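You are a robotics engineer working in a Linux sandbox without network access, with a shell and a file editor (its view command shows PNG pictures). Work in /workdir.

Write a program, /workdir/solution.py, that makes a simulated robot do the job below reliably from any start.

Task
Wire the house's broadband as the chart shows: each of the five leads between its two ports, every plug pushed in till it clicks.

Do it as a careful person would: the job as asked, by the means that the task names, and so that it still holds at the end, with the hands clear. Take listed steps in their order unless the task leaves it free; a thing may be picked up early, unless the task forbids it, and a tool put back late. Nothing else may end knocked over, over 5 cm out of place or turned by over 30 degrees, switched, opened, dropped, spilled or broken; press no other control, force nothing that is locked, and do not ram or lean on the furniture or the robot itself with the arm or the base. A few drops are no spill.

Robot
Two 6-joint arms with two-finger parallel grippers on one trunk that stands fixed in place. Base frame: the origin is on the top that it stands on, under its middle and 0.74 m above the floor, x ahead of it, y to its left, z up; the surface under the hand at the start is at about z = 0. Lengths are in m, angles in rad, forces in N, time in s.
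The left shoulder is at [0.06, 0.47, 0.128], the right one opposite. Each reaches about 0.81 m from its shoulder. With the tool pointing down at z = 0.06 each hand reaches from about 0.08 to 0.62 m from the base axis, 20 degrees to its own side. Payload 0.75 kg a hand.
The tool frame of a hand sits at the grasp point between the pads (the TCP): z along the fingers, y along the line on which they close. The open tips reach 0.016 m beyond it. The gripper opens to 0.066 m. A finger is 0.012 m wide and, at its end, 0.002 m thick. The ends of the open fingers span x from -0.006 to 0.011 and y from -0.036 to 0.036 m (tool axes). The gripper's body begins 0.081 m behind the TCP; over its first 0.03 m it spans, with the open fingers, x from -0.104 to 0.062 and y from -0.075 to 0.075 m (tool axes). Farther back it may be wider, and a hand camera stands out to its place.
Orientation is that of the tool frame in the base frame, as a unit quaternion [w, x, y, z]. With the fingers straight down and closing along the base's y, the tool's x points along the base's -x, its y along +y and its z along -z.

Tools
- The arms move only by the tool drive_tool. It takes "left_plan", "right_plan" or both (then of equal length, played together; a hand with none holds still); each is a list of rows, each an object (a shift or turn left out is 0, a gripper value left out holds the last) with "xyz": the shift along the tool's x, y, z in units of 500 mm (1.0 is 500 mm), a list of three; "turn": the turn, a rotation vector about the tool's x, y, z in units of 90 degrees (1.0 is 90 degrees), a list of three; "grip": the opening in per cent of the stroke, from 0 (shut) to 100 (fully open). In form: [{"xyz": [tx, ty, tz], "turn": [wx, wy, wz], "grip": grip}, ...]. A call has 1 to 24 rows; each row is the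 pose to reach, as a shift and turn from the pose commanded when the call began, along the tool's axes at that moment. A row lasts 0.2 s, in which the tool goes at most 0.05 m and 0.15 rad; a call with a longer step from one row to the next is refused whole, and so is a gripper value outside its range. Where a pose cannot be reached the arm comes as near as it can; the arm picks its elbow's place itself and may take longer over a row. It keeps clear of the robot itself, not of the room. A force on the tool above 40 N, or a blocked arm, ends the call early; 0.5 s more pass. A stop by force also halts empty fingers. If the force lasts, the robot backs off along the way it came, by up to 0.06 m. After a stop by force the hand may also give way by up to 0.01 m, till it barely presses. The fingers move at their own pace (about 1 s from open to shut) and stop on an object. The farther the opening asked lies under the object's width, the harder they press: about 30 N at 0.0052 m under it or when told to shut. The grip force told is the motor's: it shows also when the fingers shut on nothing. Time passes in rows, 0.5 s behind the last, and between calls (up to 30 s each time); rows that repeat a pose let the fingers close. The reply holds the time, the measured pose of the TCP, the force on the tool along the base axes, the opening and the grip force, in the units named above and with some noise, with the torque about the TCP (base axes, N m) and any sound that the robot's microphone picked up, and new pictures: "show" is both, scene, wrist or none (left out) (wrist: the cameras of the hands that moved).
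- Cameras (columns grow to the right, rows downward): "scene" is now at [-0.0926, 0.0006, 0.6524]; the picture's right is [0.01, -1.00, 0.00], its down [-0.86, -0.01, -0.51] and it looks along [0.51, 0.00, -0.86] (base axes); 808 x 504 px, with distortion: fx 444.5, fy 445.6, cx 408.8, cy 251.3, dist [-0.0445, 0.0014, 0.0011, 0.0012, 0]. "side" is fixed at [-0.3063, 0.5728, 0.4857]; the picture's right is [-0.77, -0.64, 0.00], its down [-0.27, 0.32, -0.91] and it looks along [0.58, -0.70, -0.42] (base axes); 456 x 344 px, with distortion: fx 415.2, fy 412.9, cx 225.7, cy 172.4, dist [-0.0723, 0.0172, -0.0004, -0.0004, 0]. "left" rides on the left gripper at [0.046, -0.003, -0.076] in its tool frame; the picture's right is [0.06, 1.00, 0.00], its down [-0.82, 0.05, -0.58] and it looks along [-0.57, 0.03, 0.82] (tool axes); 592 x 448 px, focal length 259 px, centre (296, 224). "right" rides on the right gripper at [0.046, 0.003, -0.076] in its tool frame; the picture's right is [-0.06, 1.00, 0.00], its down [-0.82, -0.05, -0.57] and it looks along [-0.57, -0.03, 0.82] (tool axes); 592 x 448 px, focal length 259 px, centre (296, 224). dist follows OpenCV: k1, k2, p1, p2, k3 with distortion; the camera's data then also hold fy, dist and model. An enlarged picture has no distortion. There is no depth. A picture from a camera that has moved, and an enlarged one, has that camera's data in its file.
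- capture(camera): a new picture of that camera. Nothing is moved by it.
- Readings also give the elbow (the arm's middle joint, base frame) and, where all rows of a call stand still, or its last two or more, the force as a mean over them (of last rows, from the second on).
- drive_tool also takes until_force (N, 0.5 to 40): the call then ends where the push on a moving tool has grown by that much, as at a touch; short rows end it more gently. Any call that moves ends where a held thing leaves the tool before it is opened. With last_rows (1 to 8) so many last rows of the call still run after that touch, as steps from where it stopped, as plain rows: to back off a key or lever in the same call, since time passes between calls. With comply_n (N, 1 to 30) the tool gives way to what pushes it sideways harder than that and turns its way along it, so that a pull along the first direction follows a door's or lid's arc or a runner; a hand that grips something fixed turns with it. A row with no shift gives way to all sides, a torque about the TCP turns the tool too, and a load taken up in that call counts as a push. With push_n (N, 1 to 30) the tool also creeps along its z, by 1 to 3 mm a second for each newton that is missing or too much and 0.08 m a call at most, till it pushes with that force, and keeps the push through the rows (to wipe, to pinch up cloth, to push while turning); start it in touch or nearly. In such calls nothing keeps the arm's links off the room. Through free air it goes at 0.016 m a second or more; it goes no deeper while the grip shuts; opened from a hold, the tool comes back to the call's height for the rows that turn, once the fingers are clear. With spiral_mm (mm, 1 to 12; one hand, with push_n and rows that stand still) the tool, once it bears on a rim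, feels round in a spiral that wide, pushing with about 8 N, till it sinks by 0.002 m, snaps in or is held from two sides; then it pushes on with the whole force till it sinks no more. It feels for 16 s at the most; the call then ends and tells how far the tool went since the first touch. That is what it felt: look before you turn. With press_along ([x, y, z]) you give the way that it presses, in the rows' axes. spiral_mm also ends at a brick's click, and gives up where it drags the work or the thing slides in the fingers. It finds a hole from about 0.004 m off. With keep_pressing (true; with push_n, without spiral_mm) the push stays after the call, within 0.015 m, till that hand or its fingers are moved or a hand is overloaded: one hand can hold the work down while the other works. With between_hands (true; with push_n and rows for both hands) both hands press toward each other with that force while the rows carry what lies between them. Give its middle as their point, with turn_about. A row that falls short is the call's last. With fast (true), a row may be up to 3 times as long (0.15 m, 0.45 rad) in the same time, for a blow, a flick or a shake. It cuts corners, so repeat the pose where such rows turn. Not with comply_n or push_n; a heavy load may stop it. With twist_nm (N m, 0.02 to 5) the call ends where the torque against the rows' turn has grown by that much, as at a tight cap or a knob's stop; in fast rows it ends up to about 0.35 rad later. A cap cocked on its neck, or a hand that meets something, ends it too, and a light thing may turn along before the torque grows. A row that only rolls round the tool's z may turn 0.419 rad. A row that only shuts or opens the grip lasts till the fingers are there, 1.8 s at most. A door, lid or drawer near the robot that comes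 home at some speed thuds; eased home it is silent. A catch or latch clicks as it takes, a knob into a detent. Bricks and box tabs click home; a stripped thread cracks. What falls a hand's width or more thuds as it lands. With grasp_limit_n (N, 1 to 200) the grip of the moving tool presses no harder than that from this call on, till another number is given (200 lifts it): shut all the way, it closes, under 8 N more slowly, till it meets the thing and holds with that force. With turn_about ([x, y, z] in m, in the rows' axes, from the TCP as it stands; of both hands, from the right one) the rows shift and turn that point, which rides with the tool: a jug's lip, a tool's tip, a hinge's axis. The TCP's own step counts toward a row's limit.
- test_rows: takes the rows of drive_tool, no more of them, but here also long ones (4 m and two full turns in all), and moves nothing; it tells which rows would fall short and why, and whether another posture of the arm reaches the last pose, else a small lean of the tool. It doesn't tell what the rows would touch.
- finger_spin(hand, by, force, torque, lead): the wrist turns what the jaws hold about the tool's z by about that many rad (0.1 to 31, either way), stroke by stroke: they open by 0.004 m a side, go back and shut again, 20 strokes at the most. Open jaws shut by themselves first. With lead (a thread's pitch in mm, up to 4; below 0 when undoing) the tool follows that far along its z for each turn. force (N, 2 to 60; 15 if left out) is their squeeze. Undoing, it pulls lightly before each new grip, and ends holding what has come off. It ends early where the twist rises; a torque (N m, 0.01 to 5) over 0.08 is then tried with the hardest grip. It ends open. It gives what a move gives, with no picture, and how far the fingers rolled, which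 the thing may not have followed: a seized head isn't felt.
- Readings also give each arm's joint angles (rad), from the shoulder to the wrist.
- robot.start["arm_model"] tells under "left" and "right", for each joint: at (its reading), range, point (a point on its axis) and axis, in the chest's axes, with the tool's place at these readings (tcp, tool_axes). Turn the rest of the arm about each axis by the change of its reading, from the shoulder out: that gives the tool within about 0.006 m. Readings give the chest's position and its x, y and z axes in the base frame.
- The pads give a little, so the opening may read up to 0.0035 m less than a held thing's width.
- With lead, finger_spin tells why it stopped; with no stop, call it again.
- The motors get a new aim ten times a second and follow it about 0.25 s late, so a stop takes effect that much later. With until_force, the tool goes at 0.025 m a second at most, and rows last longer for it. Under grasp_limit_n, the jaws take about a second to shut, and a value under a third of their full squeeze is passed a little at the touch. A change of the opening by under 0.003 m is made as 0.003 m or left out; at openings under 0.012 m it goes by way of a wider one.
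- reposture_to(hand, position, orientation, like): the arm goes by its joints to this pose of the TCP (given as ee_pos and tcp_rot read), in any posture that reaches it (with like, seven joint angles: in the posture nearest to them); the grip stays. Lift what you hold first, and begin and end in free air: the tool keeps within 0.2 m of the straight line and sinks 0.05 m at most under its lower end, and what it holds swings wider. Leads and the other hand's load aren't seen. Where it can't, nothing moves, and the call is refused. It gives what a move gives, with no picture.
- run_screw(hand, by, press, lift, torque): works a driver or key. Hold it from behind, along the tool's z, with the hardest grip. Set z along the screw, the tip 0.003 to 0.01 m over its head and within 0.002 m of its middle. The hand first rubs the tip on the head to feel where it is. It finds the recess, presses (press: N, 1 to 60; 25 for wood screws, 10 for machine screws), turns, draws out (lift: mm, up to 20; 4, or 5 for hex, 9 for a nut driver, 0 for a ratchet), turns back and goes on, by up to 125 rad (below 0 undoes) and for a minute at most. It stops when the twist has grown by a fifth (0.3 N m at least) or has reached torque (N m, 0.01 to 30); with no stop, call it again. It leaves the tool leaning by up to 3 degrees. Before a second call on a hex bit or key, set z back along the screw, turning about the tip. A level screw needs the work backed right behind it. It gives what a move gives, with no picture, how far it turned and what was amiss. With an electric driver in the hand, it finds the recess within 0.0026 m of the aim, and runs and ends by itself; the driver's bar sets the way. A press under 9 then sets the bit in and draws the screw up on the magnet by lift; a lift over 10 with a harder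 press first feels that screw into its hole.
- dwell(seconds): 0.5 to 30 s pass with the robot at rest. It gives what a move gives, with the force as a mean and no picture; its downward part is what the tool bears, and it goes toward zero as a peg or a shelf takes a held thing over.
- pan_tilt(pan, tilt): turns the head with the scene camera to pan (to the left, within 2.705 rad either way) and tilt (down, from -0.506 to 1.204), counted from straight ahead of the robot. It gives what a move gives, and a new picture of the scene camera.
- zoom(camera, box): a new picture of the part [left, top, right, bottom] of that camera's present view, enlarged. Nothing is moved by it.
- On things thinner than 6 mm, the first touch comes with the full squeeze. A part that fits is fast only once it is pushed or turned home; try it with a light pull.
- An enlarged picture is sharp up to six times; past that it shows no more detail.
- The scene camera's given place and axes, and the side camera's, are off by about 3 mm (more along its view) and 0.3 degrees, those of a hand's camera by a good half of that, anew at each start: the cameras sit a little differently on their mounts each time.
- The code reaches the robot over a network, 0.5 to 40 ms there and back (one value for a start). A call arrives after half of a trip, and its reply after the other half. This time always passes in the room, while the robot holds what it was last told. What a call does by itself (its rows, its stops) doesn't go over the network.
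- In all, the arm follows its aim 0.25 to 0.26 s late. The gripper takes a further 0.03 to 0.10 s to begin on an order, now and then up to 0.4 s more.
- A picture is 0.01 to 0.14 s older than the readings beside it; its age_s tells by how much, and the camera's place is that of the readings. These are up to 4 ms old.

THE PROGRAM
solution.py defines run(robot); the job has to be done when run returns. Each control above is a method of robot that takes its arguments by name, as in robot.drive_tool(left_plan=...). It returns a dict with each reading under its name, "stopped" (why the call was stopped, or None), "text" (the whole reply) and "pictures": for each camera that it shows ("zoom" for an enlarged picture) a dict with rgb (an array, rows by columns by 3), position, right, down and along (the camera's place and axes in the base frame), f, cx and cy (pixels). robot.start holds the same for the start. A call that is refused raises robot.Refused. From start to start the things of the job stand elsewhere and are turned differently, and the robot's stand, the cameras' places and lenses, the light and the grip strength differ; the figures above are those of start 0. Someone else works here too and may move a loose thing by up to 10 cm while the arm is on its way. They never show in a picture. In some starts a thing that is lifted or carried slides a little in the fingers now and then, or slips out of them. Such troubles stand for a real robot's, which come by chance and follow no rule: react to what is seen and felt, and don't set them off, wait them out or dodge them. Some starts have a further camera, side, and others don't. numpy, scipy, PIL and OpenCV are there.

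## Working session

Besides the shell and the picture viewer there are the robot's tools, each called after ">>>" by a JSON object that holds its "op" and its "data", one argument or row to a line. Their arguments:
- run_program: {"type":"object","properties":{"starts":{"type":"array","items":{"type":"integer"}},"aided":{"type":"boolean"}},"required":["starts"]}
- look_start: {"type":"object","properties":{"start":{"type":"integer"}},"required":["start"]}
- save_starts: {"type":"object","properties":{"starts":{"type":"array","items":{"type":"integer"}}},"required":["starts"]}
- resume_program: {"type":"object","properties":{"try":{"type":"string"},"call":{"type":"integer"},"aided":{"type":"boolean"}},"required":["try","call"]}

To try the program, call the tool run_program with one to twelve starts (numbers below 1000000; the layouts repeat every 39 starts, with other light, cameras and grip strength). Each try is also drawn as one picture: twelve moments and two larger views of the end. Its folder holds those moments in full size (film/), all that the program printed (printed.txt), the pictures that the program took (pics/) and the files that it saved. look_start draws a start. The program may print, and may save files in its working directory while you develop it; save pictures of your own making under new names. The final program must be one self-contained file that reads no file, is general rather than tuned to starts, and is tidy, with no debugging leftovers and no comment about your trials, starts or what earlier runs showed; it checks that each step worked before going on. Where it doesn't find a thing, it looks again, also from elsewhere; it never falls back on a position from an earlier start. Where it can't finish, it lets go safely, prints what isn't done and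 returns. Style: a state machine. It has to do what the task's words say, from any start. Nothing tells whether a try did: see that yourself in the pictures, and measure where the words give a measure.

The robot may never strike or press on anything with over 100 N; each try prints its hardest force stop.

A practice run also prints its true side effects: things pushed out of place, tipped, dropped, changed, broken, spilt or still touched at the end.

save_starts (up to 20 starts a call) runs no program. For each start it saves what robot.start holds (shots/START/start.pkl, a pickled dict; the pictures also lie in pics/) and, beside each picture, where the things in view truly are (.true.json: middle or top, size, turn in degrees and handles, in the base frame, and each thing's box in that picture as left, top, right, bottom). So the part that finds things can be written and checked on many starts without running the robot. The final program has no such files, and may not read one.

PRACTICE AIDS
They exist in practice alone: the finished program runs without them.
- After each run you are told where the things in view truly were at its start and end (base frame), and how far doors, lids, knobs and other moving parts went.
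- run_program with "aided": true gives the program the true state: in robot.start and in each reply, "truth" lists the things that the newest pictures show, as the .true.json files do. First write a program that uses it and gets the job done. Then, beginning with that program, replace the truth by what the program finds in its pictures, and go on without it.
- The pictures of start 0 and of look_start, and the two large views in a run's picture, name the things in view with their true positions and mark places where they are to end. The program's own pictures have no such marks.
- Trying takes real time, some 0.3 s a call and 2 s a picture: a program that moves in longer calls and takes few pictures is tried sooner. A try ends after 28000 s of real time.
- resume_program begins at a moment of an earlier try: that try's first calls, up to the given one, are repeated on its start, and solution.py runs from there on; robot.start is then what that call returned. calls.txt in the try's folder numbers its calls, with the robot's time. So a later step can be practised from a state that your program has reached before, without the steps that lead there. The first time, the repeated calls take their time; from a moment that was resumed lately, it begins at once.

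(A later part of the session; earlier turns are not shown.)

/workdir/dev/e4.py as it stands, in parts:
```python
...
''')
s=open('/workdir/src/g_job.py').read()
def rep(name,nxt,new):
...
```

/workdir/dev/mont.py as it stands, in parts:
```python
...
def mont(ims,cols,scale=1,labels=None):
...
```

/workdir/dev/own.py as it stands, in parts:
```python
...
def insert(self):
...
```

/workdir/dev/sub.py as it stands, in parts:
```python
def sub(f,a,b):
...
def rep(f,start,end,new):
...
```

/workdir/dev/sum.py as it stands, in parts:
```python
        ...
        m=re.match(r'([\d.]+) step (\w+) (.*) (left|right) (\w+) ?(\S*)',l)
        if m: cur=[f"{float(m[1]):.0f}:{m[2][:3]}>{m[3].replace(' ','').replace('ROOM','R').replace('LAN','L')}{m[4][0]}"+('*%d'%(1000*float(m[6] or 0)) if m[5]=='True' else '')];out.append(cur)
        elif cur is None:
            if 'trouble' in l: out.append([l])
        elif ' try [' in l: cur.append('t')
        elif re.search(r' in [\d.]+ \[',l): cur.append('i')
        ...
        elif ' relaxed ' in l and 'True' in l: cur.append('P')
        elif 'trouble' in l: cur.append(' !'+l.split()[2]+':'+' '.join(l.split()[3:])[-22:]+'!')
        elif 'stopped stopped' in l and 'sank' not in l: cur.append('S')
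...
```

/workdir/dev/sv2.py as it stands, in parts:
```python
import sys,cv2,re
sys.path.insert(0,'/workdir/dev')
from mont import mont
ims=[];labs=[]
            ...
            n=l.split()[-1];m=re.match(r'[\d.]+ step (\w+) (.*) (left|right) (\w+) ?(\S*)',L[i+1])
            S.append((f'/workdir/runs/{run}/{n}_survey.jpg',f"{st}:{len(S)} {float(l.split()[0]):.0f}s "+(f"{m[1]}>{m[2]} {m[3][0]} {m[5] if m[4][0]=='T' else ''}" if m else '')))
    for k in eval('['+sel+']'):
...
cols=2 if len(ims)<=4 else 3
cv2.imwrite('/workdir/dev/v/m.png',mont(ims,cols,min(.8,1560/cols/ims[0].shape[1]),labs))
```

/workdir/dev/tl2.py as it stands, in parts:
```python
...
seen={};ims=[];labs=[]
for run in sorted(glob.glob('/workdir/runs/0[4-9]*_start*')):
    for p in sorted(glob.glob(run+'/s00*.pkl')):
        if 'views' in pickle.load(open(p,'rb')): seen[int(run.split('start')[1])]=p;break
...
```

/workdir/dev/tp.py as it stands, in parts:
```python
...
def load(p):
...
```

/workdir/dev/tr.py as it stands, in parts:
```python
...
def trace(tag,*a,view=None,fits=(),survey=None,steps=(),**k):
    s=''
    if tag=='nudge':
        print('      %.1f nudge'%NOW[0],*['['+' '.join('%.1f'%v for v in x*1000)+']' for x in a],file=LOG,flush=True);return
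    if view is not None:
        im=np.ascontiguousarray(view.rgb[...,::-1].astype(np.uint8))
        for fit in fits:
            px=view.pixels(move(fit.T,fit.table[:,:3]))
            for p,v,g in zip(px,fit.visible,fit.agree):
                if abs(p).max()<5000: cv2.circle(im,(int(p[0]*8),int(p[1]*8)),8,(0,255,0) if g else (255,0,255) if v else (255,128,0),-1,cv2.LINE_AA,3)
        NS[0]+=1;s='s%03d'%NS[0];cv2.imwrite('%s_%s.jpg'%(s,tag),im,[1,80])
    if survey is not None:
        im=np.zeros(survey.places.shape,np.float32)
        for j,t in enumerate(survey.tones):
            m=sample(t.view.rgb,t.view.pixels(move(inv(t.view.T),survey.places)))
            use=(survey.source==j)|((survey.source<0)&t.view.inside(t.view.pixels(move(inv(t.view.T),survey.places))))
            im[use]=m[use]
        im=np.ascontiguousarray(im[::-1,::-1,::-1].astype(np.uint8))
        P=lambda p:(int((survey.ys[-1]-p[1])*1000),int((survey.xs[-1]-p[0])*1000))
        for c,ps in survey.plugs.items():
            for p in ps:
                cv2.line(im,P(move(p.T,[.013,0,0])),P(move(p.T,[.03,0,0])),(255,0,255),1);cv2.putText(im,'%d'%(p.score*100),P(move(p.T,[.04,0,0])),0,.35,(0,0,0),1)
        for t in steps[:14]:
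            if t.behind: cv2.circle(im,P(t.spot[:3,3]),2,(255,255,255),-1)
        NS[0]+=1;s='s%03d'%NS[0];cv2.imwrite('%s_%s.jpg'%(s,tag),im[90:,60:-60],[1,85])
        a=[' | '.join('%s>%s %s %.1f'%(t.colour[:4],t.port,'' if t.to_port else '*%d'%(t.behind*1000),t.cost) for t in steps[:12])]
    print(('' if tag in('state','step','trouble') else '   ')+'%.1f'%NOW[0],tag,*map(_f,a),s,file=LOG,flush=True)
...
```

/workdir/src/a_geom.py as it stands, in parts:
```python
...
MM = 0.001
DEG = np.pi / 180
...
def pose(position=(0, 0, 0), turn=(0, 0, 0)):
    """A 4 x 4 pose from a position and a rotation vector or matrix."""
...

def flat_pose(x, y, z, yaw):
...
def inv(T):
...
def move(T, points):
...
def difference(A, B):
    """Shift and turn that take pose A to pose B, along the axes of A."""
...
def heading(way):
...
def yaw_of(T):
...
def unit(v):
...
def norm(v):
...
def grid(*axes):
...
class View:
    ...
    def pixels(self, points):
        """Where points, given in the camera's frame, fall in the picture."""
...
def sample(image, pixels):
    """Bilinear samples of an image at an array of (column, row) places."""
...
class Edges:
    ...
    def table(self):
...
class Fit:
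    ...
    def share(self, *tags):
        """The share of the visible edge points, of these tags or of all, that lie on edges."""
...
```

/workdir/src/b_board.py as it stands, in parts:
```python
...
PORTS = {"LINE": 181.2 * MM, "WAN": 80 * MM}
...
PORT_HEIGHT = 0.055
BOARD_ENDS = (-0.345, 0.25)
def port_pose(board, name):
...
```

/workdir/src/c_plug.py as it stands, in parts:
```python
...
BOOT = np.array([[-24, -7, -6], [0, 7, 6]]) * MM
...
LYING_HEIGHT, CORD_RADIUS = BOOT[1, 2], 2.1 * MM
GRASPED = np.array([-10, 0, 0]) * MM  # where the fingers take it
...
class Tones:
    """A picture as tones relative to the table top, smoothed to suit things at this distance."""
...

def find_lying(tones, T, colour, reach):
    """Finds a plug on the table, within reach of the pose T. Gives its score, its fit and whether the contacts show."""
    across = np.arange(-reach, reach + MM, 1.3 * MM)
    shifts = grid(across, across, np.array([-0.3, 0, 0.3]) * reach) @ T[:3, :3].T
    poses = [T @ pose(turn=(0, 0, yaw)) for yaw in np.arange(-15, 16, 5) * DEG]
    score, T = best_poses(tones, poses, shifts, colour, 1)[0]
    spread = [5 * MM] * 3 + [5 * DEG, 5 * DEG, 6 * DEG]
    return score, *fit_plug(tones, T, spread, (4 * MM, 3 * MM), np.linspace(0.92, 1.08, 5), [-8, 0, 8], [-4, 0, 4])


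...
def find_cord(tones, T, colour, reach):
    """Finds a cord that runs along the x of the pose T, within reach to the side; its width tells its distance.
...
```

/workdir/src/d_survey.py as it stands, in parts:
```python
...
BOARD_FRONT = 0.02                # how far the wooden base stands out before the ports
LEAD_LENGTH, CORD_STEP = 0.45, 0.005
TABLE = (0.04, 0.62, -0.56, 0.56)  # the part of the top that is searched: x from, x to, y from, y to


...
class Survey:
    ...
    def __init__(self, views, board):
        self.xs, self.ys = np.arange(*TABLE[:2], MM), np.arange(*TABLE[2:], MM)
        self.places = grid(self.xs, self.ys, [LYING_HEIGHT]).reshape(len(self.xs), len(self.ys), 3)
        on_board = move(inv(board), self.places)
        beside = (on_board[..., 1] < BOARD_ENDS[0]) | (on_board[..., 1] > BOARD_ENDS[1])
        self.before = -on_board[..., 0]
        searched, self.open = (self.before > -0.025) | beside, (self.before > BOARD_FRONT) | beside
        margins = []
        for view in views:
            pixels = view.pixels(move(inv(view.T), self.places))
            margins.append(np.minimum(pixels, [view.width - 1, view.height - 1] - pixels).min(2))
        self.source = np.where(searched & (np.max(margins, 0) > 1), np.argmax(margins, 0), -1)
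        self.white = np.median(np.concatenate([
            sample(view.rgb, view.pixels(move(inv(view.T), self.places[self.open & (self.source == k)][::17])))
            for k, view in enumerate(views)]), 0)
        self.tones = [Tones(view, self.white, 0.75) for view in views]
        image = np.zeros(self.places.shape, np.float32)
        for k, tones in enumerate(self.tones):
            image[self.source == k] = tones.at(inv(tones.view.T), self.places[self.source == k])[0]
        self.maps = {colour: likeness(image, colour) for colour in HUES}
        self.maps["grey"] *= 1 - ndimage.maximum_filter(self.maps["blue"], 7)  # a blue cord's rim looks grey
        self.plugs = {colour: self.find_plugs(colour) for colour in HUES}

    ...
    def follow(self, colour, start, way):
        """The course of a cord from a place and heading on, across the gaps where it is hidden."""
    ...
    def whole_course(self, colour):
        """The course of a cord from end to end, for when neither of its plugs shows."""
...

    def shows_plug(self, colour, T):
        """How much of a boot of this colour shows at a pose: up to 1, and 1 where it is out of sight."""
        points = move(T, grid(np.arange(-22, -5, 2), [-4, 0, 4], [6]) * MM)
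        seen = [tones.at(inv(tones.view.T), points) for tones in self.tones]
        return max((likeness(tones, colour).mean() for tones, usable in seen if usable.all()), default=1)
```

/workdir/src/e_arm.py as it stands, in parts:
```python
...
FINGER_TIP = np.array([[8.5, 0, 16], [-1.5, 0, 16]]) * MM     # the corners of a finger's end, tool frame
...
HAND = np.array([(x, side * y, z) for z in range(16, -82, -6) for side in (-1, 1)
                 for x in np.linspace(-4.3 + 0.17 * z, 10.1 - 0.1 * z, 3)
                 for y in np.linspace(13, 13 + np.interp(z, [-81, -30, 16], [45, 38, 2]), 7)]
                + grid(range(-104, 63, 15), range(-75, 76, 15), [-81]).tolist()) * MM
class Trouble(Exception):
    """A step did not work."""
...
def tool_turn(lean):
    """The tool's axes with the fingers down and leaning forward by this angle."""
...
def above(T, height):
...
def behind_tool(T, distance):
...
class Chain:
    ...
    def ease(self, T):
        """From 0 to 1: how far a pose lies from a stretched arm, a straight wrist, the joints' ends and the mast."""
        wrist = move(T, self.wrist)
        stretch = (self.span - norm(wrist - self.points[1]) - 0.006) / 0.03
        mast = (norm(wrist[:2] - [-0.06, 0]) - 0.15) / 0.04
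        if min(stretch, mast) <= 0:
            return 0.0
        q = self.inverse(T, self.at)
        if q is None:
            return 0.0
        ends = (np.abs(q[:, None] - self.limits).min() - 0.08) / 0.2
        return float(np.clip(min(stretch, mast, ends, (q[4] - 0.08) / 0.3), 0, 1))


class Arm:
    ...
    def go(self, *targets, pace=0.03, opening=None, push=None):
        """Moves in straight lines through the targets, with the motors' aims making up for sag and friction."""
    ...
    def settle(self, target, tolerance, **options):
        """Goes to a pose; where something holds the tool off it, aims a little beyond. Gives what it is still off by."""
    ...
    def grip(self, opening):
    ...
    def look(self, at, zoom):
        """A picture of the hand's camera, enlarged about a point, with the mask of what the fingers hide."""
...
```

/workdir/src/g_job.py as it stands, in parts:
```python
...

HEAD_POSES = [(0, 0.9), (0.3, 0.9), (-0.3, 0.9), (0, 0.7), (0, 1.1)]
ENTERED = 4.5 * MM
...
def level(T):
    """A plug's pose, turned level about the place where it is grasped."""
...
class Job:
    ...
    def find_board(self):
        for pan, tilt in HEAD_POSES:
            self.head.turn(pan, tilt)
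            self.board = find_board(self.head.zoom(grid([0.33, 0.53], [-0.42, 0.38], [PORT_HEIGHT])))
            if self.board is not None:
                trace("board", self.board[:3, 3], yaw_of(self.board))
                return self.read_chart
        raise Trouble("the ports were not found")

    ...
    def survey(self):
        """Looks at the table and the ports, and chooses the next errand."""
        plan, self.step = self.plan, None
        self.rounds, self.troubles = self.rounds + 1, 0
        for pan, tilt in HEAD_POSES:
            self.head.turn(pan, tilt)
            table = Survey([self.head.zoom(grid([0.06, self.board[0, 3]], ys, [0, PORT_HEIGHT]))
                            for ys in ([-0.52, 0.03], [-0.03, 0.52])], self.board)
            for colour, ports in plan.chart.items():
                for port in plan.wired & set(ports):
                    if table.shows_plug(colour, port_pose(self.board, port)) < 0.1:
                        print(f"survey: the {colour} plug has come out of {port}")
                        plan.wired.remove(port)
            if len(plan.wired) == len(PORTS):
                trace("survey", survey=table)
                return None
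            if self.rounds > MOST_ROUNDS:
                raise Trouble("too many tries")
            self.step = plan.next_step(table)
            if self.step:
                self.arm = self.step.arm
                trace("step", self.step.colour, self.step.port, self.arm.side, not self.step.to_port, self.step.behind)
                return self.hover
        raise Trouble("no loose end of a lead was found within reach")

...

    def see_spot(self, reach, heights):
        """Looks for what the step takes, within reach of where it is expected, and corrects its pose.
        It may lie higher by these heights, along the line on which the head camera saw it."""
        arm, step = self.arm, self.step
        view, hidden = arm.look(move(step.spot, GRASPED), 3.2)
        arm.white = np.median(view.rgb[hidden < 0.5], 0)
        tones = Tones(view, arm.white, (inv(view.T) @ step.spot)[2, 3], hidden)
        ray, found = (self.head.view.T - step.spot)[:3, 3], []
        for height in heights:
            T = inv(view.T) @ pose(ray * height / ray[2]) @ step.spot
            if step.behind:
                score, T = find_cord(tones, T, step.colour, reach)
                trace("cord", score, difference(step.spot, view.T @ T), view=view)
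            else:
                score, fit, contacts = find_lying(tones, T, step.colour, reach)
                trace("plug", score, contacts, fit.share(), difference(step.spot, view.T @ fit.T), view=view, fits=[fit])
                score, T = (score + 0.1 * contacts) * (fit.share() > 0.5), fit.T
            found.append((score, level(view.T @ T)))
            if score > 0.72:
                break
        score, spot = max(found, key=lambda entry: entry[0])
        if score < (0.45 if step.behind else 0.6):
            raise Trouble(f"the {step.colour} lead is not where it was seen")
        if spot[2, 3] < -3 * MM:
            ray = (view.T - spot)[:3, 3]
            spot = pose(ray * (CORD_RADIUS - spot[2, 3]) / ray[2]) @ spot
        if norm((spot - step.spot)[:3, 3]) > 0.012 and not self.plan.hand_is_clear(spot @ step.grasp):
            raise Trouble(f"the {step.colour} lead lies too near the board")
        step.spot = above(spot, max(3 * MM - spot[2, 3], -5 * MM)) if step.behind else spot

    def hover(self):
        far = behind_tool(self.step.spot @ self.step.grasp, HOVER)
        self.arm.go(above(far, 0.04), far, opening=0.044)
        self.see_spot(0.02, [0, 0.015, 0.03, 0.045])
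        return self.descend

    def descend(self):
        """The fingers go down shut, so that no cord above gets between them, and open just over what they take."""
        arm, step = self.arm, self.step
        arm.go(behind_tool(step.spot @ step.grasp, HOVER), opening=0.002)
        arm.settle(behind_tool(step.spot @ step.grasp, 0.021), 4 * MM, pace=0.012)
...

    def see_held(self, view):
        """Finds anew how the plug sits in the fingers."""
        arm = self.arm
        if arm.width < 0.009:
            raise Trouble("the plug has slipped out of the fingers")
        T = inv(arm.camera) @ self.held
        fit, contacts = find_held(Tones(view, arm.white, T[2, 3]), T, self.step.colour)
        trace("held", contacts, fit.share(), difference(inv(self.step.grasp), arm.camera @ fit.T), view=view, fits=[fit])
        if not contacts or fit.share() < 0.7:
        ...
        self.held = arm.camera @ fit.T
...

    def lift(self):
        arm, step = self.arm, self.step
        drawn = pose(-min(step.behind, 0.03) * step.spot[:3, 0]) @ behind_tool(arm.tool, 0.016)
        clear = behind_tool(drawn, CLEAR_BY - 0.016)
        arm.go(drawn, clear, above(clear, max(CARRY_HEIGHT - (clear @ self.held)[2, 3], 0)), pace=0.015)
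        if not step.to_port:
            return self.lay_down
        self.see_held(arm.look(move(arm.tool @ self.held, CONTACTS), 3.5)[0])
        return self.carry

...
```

```bash
cd /workdir && cp -r src dev/src_old5 && cat > src/f_plan.py <<'EOF'


# ---------------------------------------------------- choosing what to do next

LEANS = np.array([30, 25, 35, 20, 40]) * DEG   # of a hand that brings a plug to its port
MORE_LEANS = np.array([10, 50, 0]) * DEG
ROLL = 42 * DEG   # how far the hand tips to either side to roll a plug over
SLEEVE_END = 0.03  # how far behind a plug its cord can first be taken
CLEAR_BY = 0.052  # how far the hand comes and goes along its fingers, so as to pass the plugs in the ports
HOVER = 0.072     # from how far back along its fingers it first looks at what it is to take
CARRY_HEIGHT = 0.088


def grasp_pose(lean, roll=0):
    """The tool in a plug's frame, with the finger ends just above the table and behind the boot's front."""
    corners = FINGER_TIP @ tool_turn(lean).T
    return pose(turn=(roll, 0, 0)) @ pose((-6.7 * MM - corners[:, 0].max(), 0, -4.8 * MM - corners[:, 2].min()), tool_turn(lean))


def ahead(T, distance):
    return T @ pose((distance, 0, 0))


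@dataclass
class End:
    """A loose end of a lead."""
    colour: str
    port: str
    plug: np.ndarray    # its pose, if it shows
    course: np.ndarray  # the cord, from the plug on
    cost: float
    under: dict = None  # for each other lead: the points of the course at which that one lies on top
    hook: tuple = None  # where it is hooked through another lead: that lead's end, the side to cross to, the pivot


@dataclass
class Step:
    """One errand: an arm takes a lead's end, to wire it, lay it elsewhere, draw it out or roll it over."""
    errand: str
    end: End
    spot: np.ndarray  # what the fingers take: the plug's frame, or a like one on its cord
    behind: float     # how far behind the plug that is
    cost: float = 0
    arm: Arm = None
    grasp: np.ndarray = None
    roll: float = 0


class Planner:
    """Weighs the errands that the table offers."""

    def __init__(self, arms, board, chart):
        self.arms, self.board, self.chart = arms, board, chart
        self.table, self.ends, self.leads, self.wired, self.tried = None, [], {}, set(), []

    def next_step(self, table):
        self.table = table
        self.leads = {colour: table.hanging(colour) if self.begun(colour) else table.maps[colour] for colour in self.chart}
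        self.ends = [end for colour in self.chart for end in self.loose_ends(colour)]
        self.find_crossings()
        turns = self.order_costs()
        steps = [step for end in self.ends for step in self.steps_for(end, 8 if end.hook else end.cost + turns.get(end.colour, 0))]
        steps.sort(key=lambda step: step.cost)
        trace("survey", survey=table, steps=steps)
        best = None
        for step in steps:
            if best and step.cost >= best.cost:
                break
            if self.choose_grasp(step):
                if step.errand != "wire":
                    step.cost += (self.place_for if step.errand == "lay" else self.draw_for)(step, inv(step.grasp))[0]
                if step.cost < (best.cost if best else np.inf):
                    best = step
        if best:
            self.tried.append((best.end.port, best.spot[:2, 3].copy()))
        return best

    def on_board(self, points):
        return move(inv(self.board), points)

    def begun(self, colour):
        return bool(self.wired & set(self.chart[colour]))

    def other_port(self, end):
        return next(name for name in self.chart[end.colour] if name != end.port)

    # How the leads lie

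    def course_from(self, colour, port):
        return self.table.follow(colour, port_pose(self.board, port)[:3, 3], yaw_of(self.board) + np.pi)

    def loose_ends(self, colour):
        ports = self.chart[colour]
        free = [port for port in ports if port not in self.wired]
        plugs = [plug.T for plug in self.table.plugs[colour] if plug.score > (0.7 if colour == "grey" else 0.6)]
        plugs = [plug for plug in plugs if self.table.at(self.table.open, move(plug, BOOT.mean(0))) > 0.5][:len(free)]
        ends = [(plug, self.table.follow(colour, plug[:3, 3], yaw_of(plug) + np.pi)) for plug in plugs]
        if len(free) == 1:
            ends.append((None, self.course_from(colour, ports[1 - ports.index(free[0])])[::-1]))
        elif free and len(plugs) < 2:
            course = ends[0][1] if ends else self.table.whole_course(colour)
            ends += [(None, course[::-1]), (None, course)][:2 - len(plugs)]
        for k, (plug, course) in enumerate(ends):
            if len(free) == 1:
                yield End(colour, free[0], plug, course, 4 * (plug is None))
            elif len(course) > 8:
                # A lead is best begun with the plug that draws its loop open, which leaves the other one in the clear.
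                end = flat_pose(*course[0], 0, heading(course[0] - course[8]))
                rest = ends[1 - k][1][:1] if len(plugs) == 2 else course
                outward = -np.sign((rest.mean(0) - course[0]) @ end[:2, 1])
                port = ports[int(outward < 0)]
                opening = outward * (PORTS[port] - self.on_board(end[:3, 3])[1])
                short = (PORTS[ports[0]] - PORTS[ports[1]] - 0.07) / 2 - opening
                yield End(colour, port, plug, course,
                          4 * (plug is None) + np.clip(short, 0, 0.03) / 0.02 + np.clip(-opening, 0, 0.12) / 0.02)

    def find_crossings(self):
        """Notes where each end lies under other leads, and which ends are hooked through one another."""
        cords = {colour: np.vstack([np.ones((1, 2))] + [end.course for end in self.ends if end.colour == colour]
                                   + [self.course_from(colour, port) for port in self.wired & set(ports)])
                 for colour, ports in self.chart.items()}
        for end in self.ends:
            end.under = {other: [k for k in self.table.hidden_by(other, end.colour, end.course)
                                 if norm(cords[other] - end.course[k]).min() < 9 * MM] for other in cords}
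        for end, other in itertools.permutations([end for end in self.ends if not self.begun(end.colour)], 2):
            under, crossed = (min(ks, default=0) for ks in (end.under[other.colour], other.under[end.colour]))
            over = norm(end.course[:under + 1] - other.course[crossed])
            straight = all(norm(course[k] - course[0]) > 0.8 * k * CORD_STEP for course, k in ((end.course, under), (other.course, crossed)))
            if straight and over.min() < 9 * MM and over.argmin() < under - 2:
                leg = flat_pose(*other.course[0], LYING_HEIGHT, heading(other.course[0] - other.course[crossed]))
                end.hook = leg, -np.sign((end.course[0] - other.course[0]) @ leg[:2, 1]), end.course[under]

    def covered(self, end):
        """The points of an end's course at which any other lead lies on top."""
        return np.array(sorted(itertools.chain(*end.under.values())), int)

    # The order of the leads

    def hindrance(self, first, later):
        """How much a lead, hanging from its two ports, will be in the way of one that is wired after it."""
        left, right = (PORTS[name] for name in self.chart[first])
        half, along = (left - right) / 2, np.linspace(-1, 1, 101)
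        loop = np.c_[-0.034 - (0.215 - 0.42 * half) * (1 - np.abs(along) ** (0.24 / half)), right + half * (1 + along)]
        left, right = (PORTS[name] for name in self.chart[later])
        cost = any(right < PORTS[name] < left for name in self.chart[first]) * (0.093 / (left - right)) ** 2
        cost += 3 * any(end.under[later] for end in self.ends if end.colour == first)
        for end in self.ends:
            if end.colour == later and end.plug is not None:
                x, y, _ = self.on_board(move(end.plug, GRASPED))
                cost += np.exp(-(norm(loop - (x, y)).min() / 0.035) ** 2) + 0.3 * (x > np.interp(y, loop[:, 1], loop[:, 0]))
        return cost

    def order_costs(self):
        """For each lead that is not begun: the cost of beginning it next. Begun ones are to be finished first."""
        waiting = [colour for colour in self.chart if not self.begun(colour)]
        pairs = {pair: self.hindrance(*pair) for pair in itertools.permutations(waiting, 2)}
        totals = {order: sum(pairs[pair] for pair in itertools.combinations(order, 2)) for order in itertools.permutations(waiting)}
        return {colour: 22 + 5 * (min(totals[order] for order in totals if order[0] == colour) - min(totals.values()))
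                for colour in waiting}

    # Where to take a lead

    def steps_for(self, end, cost):
        course, covered, steps = end.course, self.covered(end), []
        if end.plug is not None:
            steps += [Step("wire", end, end.plug, 0, 30 * bool(end.hook)), Step("lay", end, end.plug, 0, 1.5),
                      Step("lay", end, ahead(end.plug, -SLEEVE_END), SLEEVE_END, 1.7)]
        for k in range(9, min(46, len(course) - 4), 2):
            spot = flat_pose(*course[k], CORD_RADIUS, heading(course[k - 1] - course[k + 3]))
            steps.append(Step("draw", end, spot, k * CORD_STEP, 3 + k / 20) if (covered < k).any() else
                         Step("lay", end, spot, k * CORD_STEP, 1.5 + (k / 14) ** 2))
        high, low = self.other_leads(end.colour, False), self.other_leads(end.colour, True)
        weights = self.table.at(self.table.low, course[covered]) if len(covered) else 0
        for step in steps:
            beyond = covered * CORD_STEP - step.behind  # a cord that lies across just behind the fingers would be lifted too
            step.cost += cost + (step.errand != "draw") * (8 * weights * (beyond >= 0) * (2 - beyond / 0.04).clip(0, 1)).max(initial=0)
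            step.cost += 10 * self.crowding(high if step.behind else low, step.spot)
            step.cost += sum(0.5 + 4 * (norm(at - step.spot[:2, 3]) < 12 * MM) for name, at in self.tried if name == end.port)
        return steps

    def other_leads(self, colour, lying):
        """A map of the other leads; if lying, the cords that hang high from their ports count for little."""
        return np.max([lead * (self.table.low if lying and self.begun(other) else 1)
                       for other, lead in self.leads.items() if other != colour], 0).astype(np.float32)

    def crowding(self, others, spot, margin=0):
        """About how many cords lie where the fingers would come down on this spot."""
        points = grid(np.arange(-20 - margin, 2 + margin), np.arange(-14 - margin, 15 + margin), [0]) * MM
        return float(self.table.at(others, move(spot, points)).mean() / 0.2)

    def crossings(self, others, start, end):
        """About how many cords lie across the straight way between two poses."""
        points = np.linspace(start[:3, 3], end[:3, 3], int(norm((end - start)[:2, 3]) / MM) + 1)
        return float(self.table.at(others, points).sum() / 7)

    def hand_is_clear(self, tool):
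        """Whether the hand keeps off the board, its boxes and the plugs in them, on its way down to this pose."""
        x, y, z = self.on_board(np.vstack([move(behind_tool(tool, back), HAND) for back in (0, 0.015, 0.03)])).T
        hit = (y > BOARD_ENDS[0]) & (y < BOARD_ENDS[1]) & np.where(z < -0.033, x > -0.023, (x > -0.004) & (z < 0.036))
        for port in self.wired:
            hit |= (x > -0.038) & (np.abs(z) < 0.01) & (np.abs(y - PORTS[port]) < 0.01)
        return not hit.any()

    def port_ease(self, arm, port, grasp):
        seat = port_pose(self.board, port)
        return arm.ease(seat @ grasp, ahead(seat, -0.05) @ grasp)

    def choose_grasp(self, step):
        """Gives the step the arm and the lean that suit it best; tells whether any do."""
        choices, port = [], step.end.port
        leans = MORE_LEANS[::2] if step.roll else np.r_[LEANS, MORE_LEANS] if step.behind else LEANS
        for arm, (rank, lean) in itertools.product([step.arm] if step.arm else self.arms, enumerate(leans)):
            grasp = grasp_pose(lean, step.roll)
            tools = [step.spot @ grasp_pose(lean, roll) for roll in {step.roll, -step.roll}]
            ease = all(map(self.hand_is_clear, tools)) and arm.ease(*tools, *(behind_tool(tool, CLEAR_BY) for tool in tools))
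            if step.errand == "wire" and ease:
                ease = min(ease, self.port_ease(arm, port, grasp))
            far = behind_tool(step.spot @ grasp, HOVER)
            if ease > 0.3 and arm.ease(far, above(far, 0.04)):
                lever = abs(port_pose(self.board, port)[1, 3] - arm.chain.points[0][1])
                choices.append((1 - ease + 0.05 * rank + lever, arm, grasp))
        if choices:
            _, step.arm, step.grasp = min(choices, key=lambda choice: choice[0])
        return bool(choices)

    # Where to bring a lead

    def slack(self, step, point):
        """How much cord is to spare between a lead's wired end and the fingers at this point."""
        other = self.other_port(step.end)
        used = norm(port_pose(self.board, other)[:3, 3] - point) if other in self.wired else 0
        return LEAD_LENGTH - step.behind - used

    def carry_height(self, step, *tools):
        """The height at which the step's plug hangs free, as far as the arm and the cord allow it over these poses."""
        for height in np.arange(step.behind + 0.04, CARRY_HEIGHT, -0.01):
            raised = [above(tool, height) for tool in tools]
            if step.arm.ease(*raised) and all(self.slack(step, tool[:3, 3]) > 0.07 for tool in raised):
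                return height
        return CARRY_HEIGHT

    def draw_for(self, step, held):
        """Where to draw a cord along the table for its plug to come out from under other leads.
        Gives the cost and the tool's pose there."""
        covered, others = self.covered(step.end), self.other_leads(step.end.colour, False)
        last = covered[covered * CORD_STEP < step.behind].max()
        pivot, best = step.end.course[last], (np.inf, step.spot @ inv(held))
        for turn, length in grid(np.arange(-60, 61, 30) * DEG, np.arange(0.04, 0.21, 0.04)):
            there = ahead(step.spot @ pose(turn=(0, 0, turn)), -length)
            drawn = norm(there[:2, 3] - pivot) - (step.behind - last * CORD_STEP)
            cost = abs(last * CORD_STEP + 0.05 - drawn) / 0.04 + abs(turn) + 2 * self.crossings(others, step.spot, there)
            tool = there @ inv(held)
            if drawn > 0.02 and cost < best[0] and self.slack(step, there[:3, 3]) > 0.05 and step.arm.ease(tool, above(tool, 0.09)) > 0.2:
                best = cost, tool
        return best

    def places_to_unhook(self, step, others):
        """Places across the leg of the other lead, from where the plug's cord passes under that lead only."""
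        leg, side, pivot = step.end.hook
        for x, y in grid(np.arange(-0.16, 0.13, 0.01), side * np.array([0.028, 0.036, 0.044])):
            at = move(leg, (x, y, 0))
            place = flat_pose(*at, heading(unit(at[:2] - pivot) + leg[:2, 0]))
            if self.on_board(at)[0] < -0.07 and (at[:2] - pivot) @ leg[:2, 0] > 0.03:
                yield abs(norm(at[:2] - pivot) - norm(step.end.course[0] - pivot)) / 0.03 + 5 * self.crowding(others, place, 8), [place]

    def places_by_port(self, step, others):
        """Clear places before the board: for each its cost, and how the plug may come to lie there."""
        end, other = step.end, self.other_port(step.end)
        outward, tied = np.sign(PORTS[end.port] - PORTS[other]), other in self.wired
        now = self.on_board(ahead(step.spot, step.behind)[:3, 3])[:2]
        middle = self.on_board([*end.course[:43][-1], 0])[:2]
        pivots = [self.on_board([*end.course[k], 0])[:2] for k in self.covered(end)[:1] if k < 36]
        for x, y in grid(-np.arange(0.085, 0.31, 0.015), PORTS[end.port] + np.arange(-0.27, 0.28, 0.015)):
            span = outward * (y - PORTS[other])
            # Once it is let go, the springy cord turns the plug outward by about this angle.
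            sprung = min(max(tied * (2.4 * span - 5.2 * x - 0.37), outward * heading((x, y) - middle) - 0.14), 1.2)
            place = self.board @ flat_pose(x, y, LYING_HEIGHT - PORT_HEIGHT, 0.7 * outward * sprung)
            taken = ahead(place, -step.behind)
            if tied and (span < 0.06 or np.hypot(x, span) > 0.29 or self.slack(step, taken[:3, 3]) < 0.08):
                continue
            cost = 5 * self.crowding(others, ahead(place, 0.005), 12) + norm(now - (x, y)) / 0.2 + abs(y - PORTS[end.port]) / 0.4
            cost += 0.4 * self.crossings(others, step.spot, taken) + 0.8 * self.crossings(others, place, ahead(taken, -0.08))
            cost += sum(norm(at - place[:2, 3]) < 0.03 for name, at in self.tried if name == end.port)
            cost += (not tied) * max(outward * (now[1] - y), 0) / 0.04
            cost += sum(max(0.08 - ((x, y) - pivot) @ unit(now - pivot), 0) / 0.01 for pivot in pivots)
            yield cost, [place, place @ pose(turn=(0, 0, outward * (0.3 * sprung + 0.15)))]

    def place_for(self, step, held):
        """A place for the step's plug, if possible one from where an arm can take it to its port.
        Gives its cost and the tool's pose there; where there is none, the pose where it was taken."""
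        places, makeshift = (self.places_to_unhook, 0) if step.end.hook else (self.places_by_port, 12)
        takers = [(arm, grasp) for arm in self.arms for grasp in map(grasp_pose, LEANS[[0, 3, 4]])
                  if self.port_ease(arm, step.end.port, grasp) > 0.3]
        best = np.inf, step.spot @ inv(held)
        for cost, rests in sorted(places(step, self.other_leads(step.end.colour, False)), key=lambda entry: entry[0]):
            if cost >= best[0]:
                break
            tool = ahead(rests[0], -step.behind) @ inv(held)
            handy = any(arm.ease(*(pose((0.012, -0.016 * arm.sign, 0)) @ rest @ grasp for rest in rests),
                                 *(behind_tool(rest @ grasp, HOVER + 0.01) for rest in rests)) > 0.35 for arm, grasp in takers)
            cost += 0 if handy else makeshift
            if cost < best[0] and self.hand_is_clear(tool) and step.arm.ease(tool, above(tool, CARRY_HEIGHT)) > 0.3:
                best = cost, tool
        return best
EOF
cat > /tmp/e.py <<'EOF'
import sys,re;sys.path.insert(0,'/workdir/dev')
from sub import *
sub('s','TABLE = (0.04, 0.62, -0.56, 0.56)  #','TABLE = (-0.06, 0.62, -0.56, 0.56)  #')
sub('s','''        searched, self.open = (self.before > -0.025) | beside, (self.before > BOARD_FRONT) | beside
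''','''        self.low = ((self.before - 0.03) / 0.08).clip(0.2, 1)  # how near to the table a wired cord hangs
        searched = ((self.before > -0.025) | beside) & (norm(self.places[..., :2] - MAST) > 0.11)
        self.open = searched & ((self.before > BOARD_FRONT) | beside)
''')
sub('s','LEAD_LENGTH, CORD_STEP = 0.45, 0.005\n','LEAD_LENGTH, CORD_STEP = 0.45, 0.005\nMAST = np.array([-0.06, 0])\n')
sub('e','wrist[:2] - [-0.06, 0]','wrist[:2] - MAST')
sub('s','''    def shows_plug(self''','''    def hidden_by(self, upper, lower, course):
        """The points on the lower lead's course at which the upper one shows in its stead."""
        points = np.linspace(course, np.r_[course[1:], course[-1:]], 5, endpoint=False, axis=1)
        shown = (self.at(self.maps[upper], points) - self.at(self.maps[lower], points)).clip(0).sum(1)
        return np.flatnonzero(shown > 0.7)

    def hanging(self, colour):
        """The map of a lead that hangs from its ports, as it would show from straight above."""
        eye = self.tones[0].view.T[:3, 3]
        height = np.interp(self.before, [0.04, 0.1, 0.19], [PORT_HEIGHT, 0.038, LYING_HEIGHT])
        return self.at(self.maps[colour], eye + (self.places - eye) * ((eye[2] - LYING_HEIGHT) / (eye[2] - height))[..., None])

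    def shows_plug(self''')
f='/workdir/src/g_job.py';s=open(f).read()
s=re.sub(r'step\.(colour|port)\b',r'step.end.\1',s);open(f,'w').write(s)
sub('g','HEAD_POSES = [(0, 0.9), (0.3, 0.9), (-0.3, 0.9), (0, 0.7), (0, 1.1)]','HEAD_POSES = [(0, 1.05), (0.3, 1.05), (-0.3, 1.05), (0, 0.85), (0, 1.2)]')
sub('g','''            self.head.turn(pan, tilt)
            chart =''','''            self.head.turn(pan, tilt - 0.15)
            chart =''')
sub('g','grid([0.06, self.board[0, 3]], ys,','grid(self.board[0, 3] - [0.42, 0], ys,')
sub('g','self.arm.side, not self.step.to_port, self.step.behind)','self.arm.side, self.step.errand + "hook" * bool(self.step.end.hook), self.step.behind)')
rep('g','    def see_spot(self, reach, heights):','    def see_held(self','''    def see_spot(self, reach, heights):
        """Looks for what the step takes, within reach of where it is expected, and corrects its pose. It may lie higher
        by these heights, along the line on which the head camera saw it. Tells whether a plug's contacts face the hand."""
        arm, step, colour = self.arm, self.step, self.step.end.colour
        seen_ahead = step.behind * (step.behind <= SLEEVE_END)
        expected = ahead(step.spot, seen_ahead)
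        view, hidden = arm.look(move(expected, GRASPED), 3.2)
        arm.white = np.median(view.rgb[hidden < 0.5], 0)
        tones = Tones(view, arm.white, (inv(view.T) @ expected)[2, 3], hidden)
        ray, found = (self.head.view.T - expected)[:3, 3], []
        for height, roll in itertools.product(heights, {0, np.sign(step.roll) * np.pi / 2}):
            T = inv(view.T) @ pose(ray * height / ray[2]) @ expected
            if step.behind > SLEEVE_END:
                (score, T), contacts = find_cord(tones, T, colour, reach), True
                trace("cord", score, difference(expected, view.T @ T), view=view)
            else:
                score, fit, contacts = find_lying(tones, T, colour, reach, roll)
                trace("plug", score, contacts, fit.share(), difference(expected, view.T @ fit.T), view=view, fits=[fit])
                score, T = (score + 0.2 * contacts) * (fit.share() > 0.5), fit.T
            found.append((score, contacts, level(view.T @ T)))
            if score > 0.72 and contacts:
                break
        score, contacts, spot = max(found, key=lambda entry: entry[0])
        if score < (0.45 if step.behind > SLEEVE_END else 0.6):
            raise Trouble(f"the {colour} lead is not where it was seen")
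        if spot[2, 3] < -3 * MM:
            ray = (view.T - spot)[:3, 3]
            spot = pose(ray * (CORD_RADIUS - spot[2, 3]) / ray[2]) @ spot
        spot = ahead(spot, -seen_ahead)
        if norm((spot - step.spot)[:3, 3]) > 0.012 and not self.plan.hand_is_clear(spot @ step.grasp):
            raise Trouble(f"the {colour} lead lies too near the board")
        step.spot = spot
        return contacts

    def hover(self):
        """Looks at the lead from above. A plug whose contacts are not on top is rolled over before it is wired:
        from the left if they show there, else from the right."""
        step = self.step
        far = behind_tool(step.spot @ step.grasp, HOVER)
        self.arm.go(above(far, 0.04), far, opening=0.044)
        if self.see_spot(0.02, [0, 0.015, 0.03, 0.045][:1 if step.roll else 4]) or (step.errand != "wire" and step.roll >= 0):
            return self.descend
        spot = ahead(step.spot, step.behind - SLEEVE_END)
        self.step = Step("roll", step.end, spot, SLEEVE_END, arm=self.arm, roll=ROLL if step.roll else -ROLL)
        if self.plan.choose_grasp(self.step):
            self.arm.go(above(far, 0.04))
            return self.hover
        self.step, step.errand = step, "roll" if step.roll else "lay"
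        return self.descend

    def descend(self):
        """The fingers go down shut, so that no cord above gets between them, and open just over what they take."""
        arm, step = self.arm, self.step
        arm.go(behind_tool(step.spot @ step.grasp, HOVER), opening=0.002)
        arm.settle(behind_tool(step.spot @ step.grasp, 0.021), 4 * MM, pace=0.012)
        arm.grip(0.026)
        self.see_spot(0.008, [0])
        deeper = max(3 * MM - step.spot[2, 3], -5 * MM) if step.behind and not step.roll else 0
        for distance, tolerance in ((0.015, 1.6 * MM), (0, 8 * MM if step.roll else 2.2 * MM)):
            target = behind_tool(above(step.spot, deeper) @ step.grasp, distance)
            error = arm.settle(target, tolerance, pace=0.004, opening=0.015 if step.behind else 0.021) @ step.spot[:3, :3]
            trace("down", np.r_[error, 0, 0, 0], arm.force)
            if (np.abs(error) > (9 * MM if step.behind else [4 * MM, 3 * MM, 4.5 * MM])).any():
                raise Trouble("the fingers did not get down beside the lead")
        return self.grasp

    def grasp(self):
        arm, step = self.arm, self.step
        arm.grip(0)
        trace("width", arm.width)
        least, most = (0.009, 0.0145) if not step.behind else (0.0015, 0.007 if step.behind == SLEEVE_END else 0.0042)
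        if not least < arm.width < most:
            raise Trouble("the fingers did not close on the lead alone")
        error = difference(step.spot, arm.tool @ inv(step.grasp))
        self.held = inv(step.grasp) @ pose((-error[0], 0, -error[2]))
        return {"draw": self.draw_out, "roll": self.roll_over}.get(step.errand, self.lift)

    def draw_out(self):
        """Draws the cord along the table, so that its plug slips out from under the other leads."""
        there = self.plan.draw_for(self.step, self.held)[1]
        self.arm.go(above(self.arm.tool, 0.008), above(there, 0.01), pace=0.01)
        return self.let_go

    def roll_over(self):
        """Turns the cord, and the plug with it, by a quarter of a turn."""
        spot = self.step.spot
        tools = [spot @ pose(turn=(-part * self.step.roll, 0, 0)) @ self.step.grasp for part in (0, 0.5, 1, 1.5, 2)]
        self.arm.go(*(above(tool, 0.014) for tool in tools), above(tools[-1], 0.005), pace=0.02)
        self.arm.grip(0.015)
        self.held = None
        self.arm.go(behind_tool(self.arm.tool, 0.04), pace=0.01)
        return self.withdraw

''')
sub('g','''        if not step.to_port:
            return self.lay_down''','''        if step.errand == "lay":
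            return self.lay_down''')
sub('g','''pose(-min(step.behind, 0.03) * step.spot[:3, 0])''','''pose(-0.03 * (step.behind > SLEEVE_END) * step.spot[:3, 0])''')
sub('c','''def find_lying(tones, T, colour, reach):
    """Finds a plug on the table, within reach of the pose T. Gives its score, its fit and whether the contacts show."""''','''def find_lying(tones, T, colour, reach, roll):
    """Finds a plug on the table, within reach of the pose T and rolled by this angle.
    Gives its score, its fit and whether the contacts show."""''')
sub('c','poses = [T @ pose(turn=(0, 0, yaw)) for yaw in np.arange(-15, 16, 5) * DEG]','poses = [T @ pose(turn=(0, 0, yaw)) @ pose(turn=(roll, 0, 0)) for yaw in np.arange(-15, 16, 5) * DEG]')
sub('/workdir/dev/tr.py',"""'%s>%s %s %.1f'%(t.colour[:4],t.port,'' if t.to_port else '*%d'%(t.behind*1000),t.cost)""","""'%s>%s %s%d %.1f'%(t.end.colour[:4],t.end.port,t.errand,t.behind*1000,t.cost)""")
sub('/workdir/dev/sum.py',"""('*%d'%(1000*float(m[6] or 0)) if m[5]=='True' else '')""","""('*%s%d'%(m[5],1000*float(m[6] or 0)) if m[5] not in('False','wire') else '')""")
sub('/workdir/dev/sum.py',"""        elif ' try [' in l""","""        elif 'state roll_over' in l: cur.append('ROLL')
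        elif ' try [' in l""")
sub('/workdir/dev/sum.py',"""' !'+l.split()[2]+':'+' '.join(l.split()[3:])[-22:]+'!'""","""'!'+l.split()[2]+':'+l.split()[-1]""")
sub('/workdir/dev/sv2.py',"""{m[5] if m[4][0]=='T' else ''}""","""{m[4]} {m[5]}""")
EOF
python3 /tmp/e.py; cat > dev/tl.py <<'EOF'
from tp import *
from mont import mont
import time
seen={};ims=[];labs=[]
for run in sorted(glob.glob('/workdir/runs/0[4-9]*_start*')):
    for p in sorted(glob.glob(run+'/s00*.pkl')):
        if 'views' in pickle.load(open(p,'rb')): seen[int(run.split('start')[1])]=p;break
if len(sys.argv)>1:
    seen={}
    for a in sys.argv[1:]:
        r,ks=a.split(':');fs=sorted(glob.glob(f'/workdir/runs/{r}/*survey.jpg'))
        for k in eval('['+ks+']'): seen[r[9:]+':%d'%k]=fs[k].replace('_survey.jpg','.pkl')
for n,p in seen.items():
    P,S=load(p);t=time.time();s=P.next_step(S);t=time.time()-t
    if not s: print(n,None);continue
    d='%s %s %s %s %s%d c%.1f'%(n,s.end.colour,s.end.port,s.arm.side[0],s.errand,s.behind*1000,s.cost)
    print(d,[(e.colour,e.port) for e in P.ends if e.hook],'%.1fs'%t)
    if s.end.hook or len(sys.argv)>1:
        im=np.zeros(S.places.shape,np.float32)
        for j,t in enumerate(S.tones): im[S.source==j]=sample(t.view.rgb,t.view.pixels(move(inv(t.view.T),S.places)))[S.source==j]
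        im=np.ascontiguousarray(im[::-1,::-1,::-1].astype(np.uint8));X=lambda p:(int((S.ys[-1]-p[1])*1000),int((S.xs[-1]-p[0])*1000))
        cv2.circle(im,X(move(s.spot,GRASPED)),7,(255,255,255),2)
        if s.errand!='wire':
            T=(P.place_for if s.errand=='lay' else P.draw_for)(s,inv(s.grasp))[1]@inv(s.grasp)
            cv2.arrowedLine(im,X(move(T,[-.024,0,0])),X(move(T,[.013+s.behind*(s.errand=='lay'),0,0])),(255,0,255),2)
        u,v=X([P.board[0,3]+.03,s.spot[1,3]]);u=min(max(u,190),im.shape[1]-190)
        ims.append(im[v:v+420,u-190:u+190]);labs.append(d)
cv2.imwrite('/workdir/dev/v/m.png',mont(ims,4,.95,labs))
EOF
cd dev; python3 tl.py
```

```text
1 blue ROOM 1 r wire0 c22.0 [] 0.9s
3 red ROOM 4 r wire0 c22.0 [] 0.9s
4 red ROOM 4 r wire0 c22.1 [] 0.8s
5 grey LINE l wire0 c22.0 [] 0.8s
6 blue LAN 3 l wire0 c22.0 [] 0.9s
7 yellow LAN 4 r lay0 c9.6 [('yellow', 'LAN 4')] 0.9s
10 blue ROOM 1 r wire0 c22.0 [] 0.9s
11 blue LAN 3 r wire0 c22.1 [] 0.9s
8 grey WAN l lay0 c10.2 [('grey', 'WAN')] 1.0s
9 blue LAN 3 l wire0 c22.0 [] 0.9s
12 red ROOM 4 r wire0 c22.0 [] 0.8s
13 blue LAN 3 l wire0 c22.0 [] 0.9s
14 blue ROOM 1 r wire0 c22.0 [] 0.9s
15 blue ROOM 1 r wire0 c22.0 [] 0.9s
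16 grey WAN l lay45 c24.8 [] 1.6s
17 red ROOM 4 r wire0 c22.4 [] 0.9s
18 grey WAN l lay0 c10.2 [('grey', 'WAN')] 1.1s
19 red ROOM 4 r wire0 c22.0 [] 0.9s
20 blue LAN 3 l wire0 c22.0 [] 0.9s
21 green ROOM 2 l lay0 c9.5 [('green', 'ROOM 2')] 0.9s
22 yellow LAN 4 r draw65 c12.4 [('yellow', 'LAN 4')] 1.1s
23 red ROOM 4 r wire0 c22.0 [] 0.8s
24 yellow LAN 4 r lay0 c9.6 [('yellow', 'LAN 4')] 0.9s
25 red ROOM 4 r wire0 c22.0 [] 0.9s
26 yellow LAN 4 r lay0 c9.6 [('yellow', 'LAN 4')] 0.8s
```

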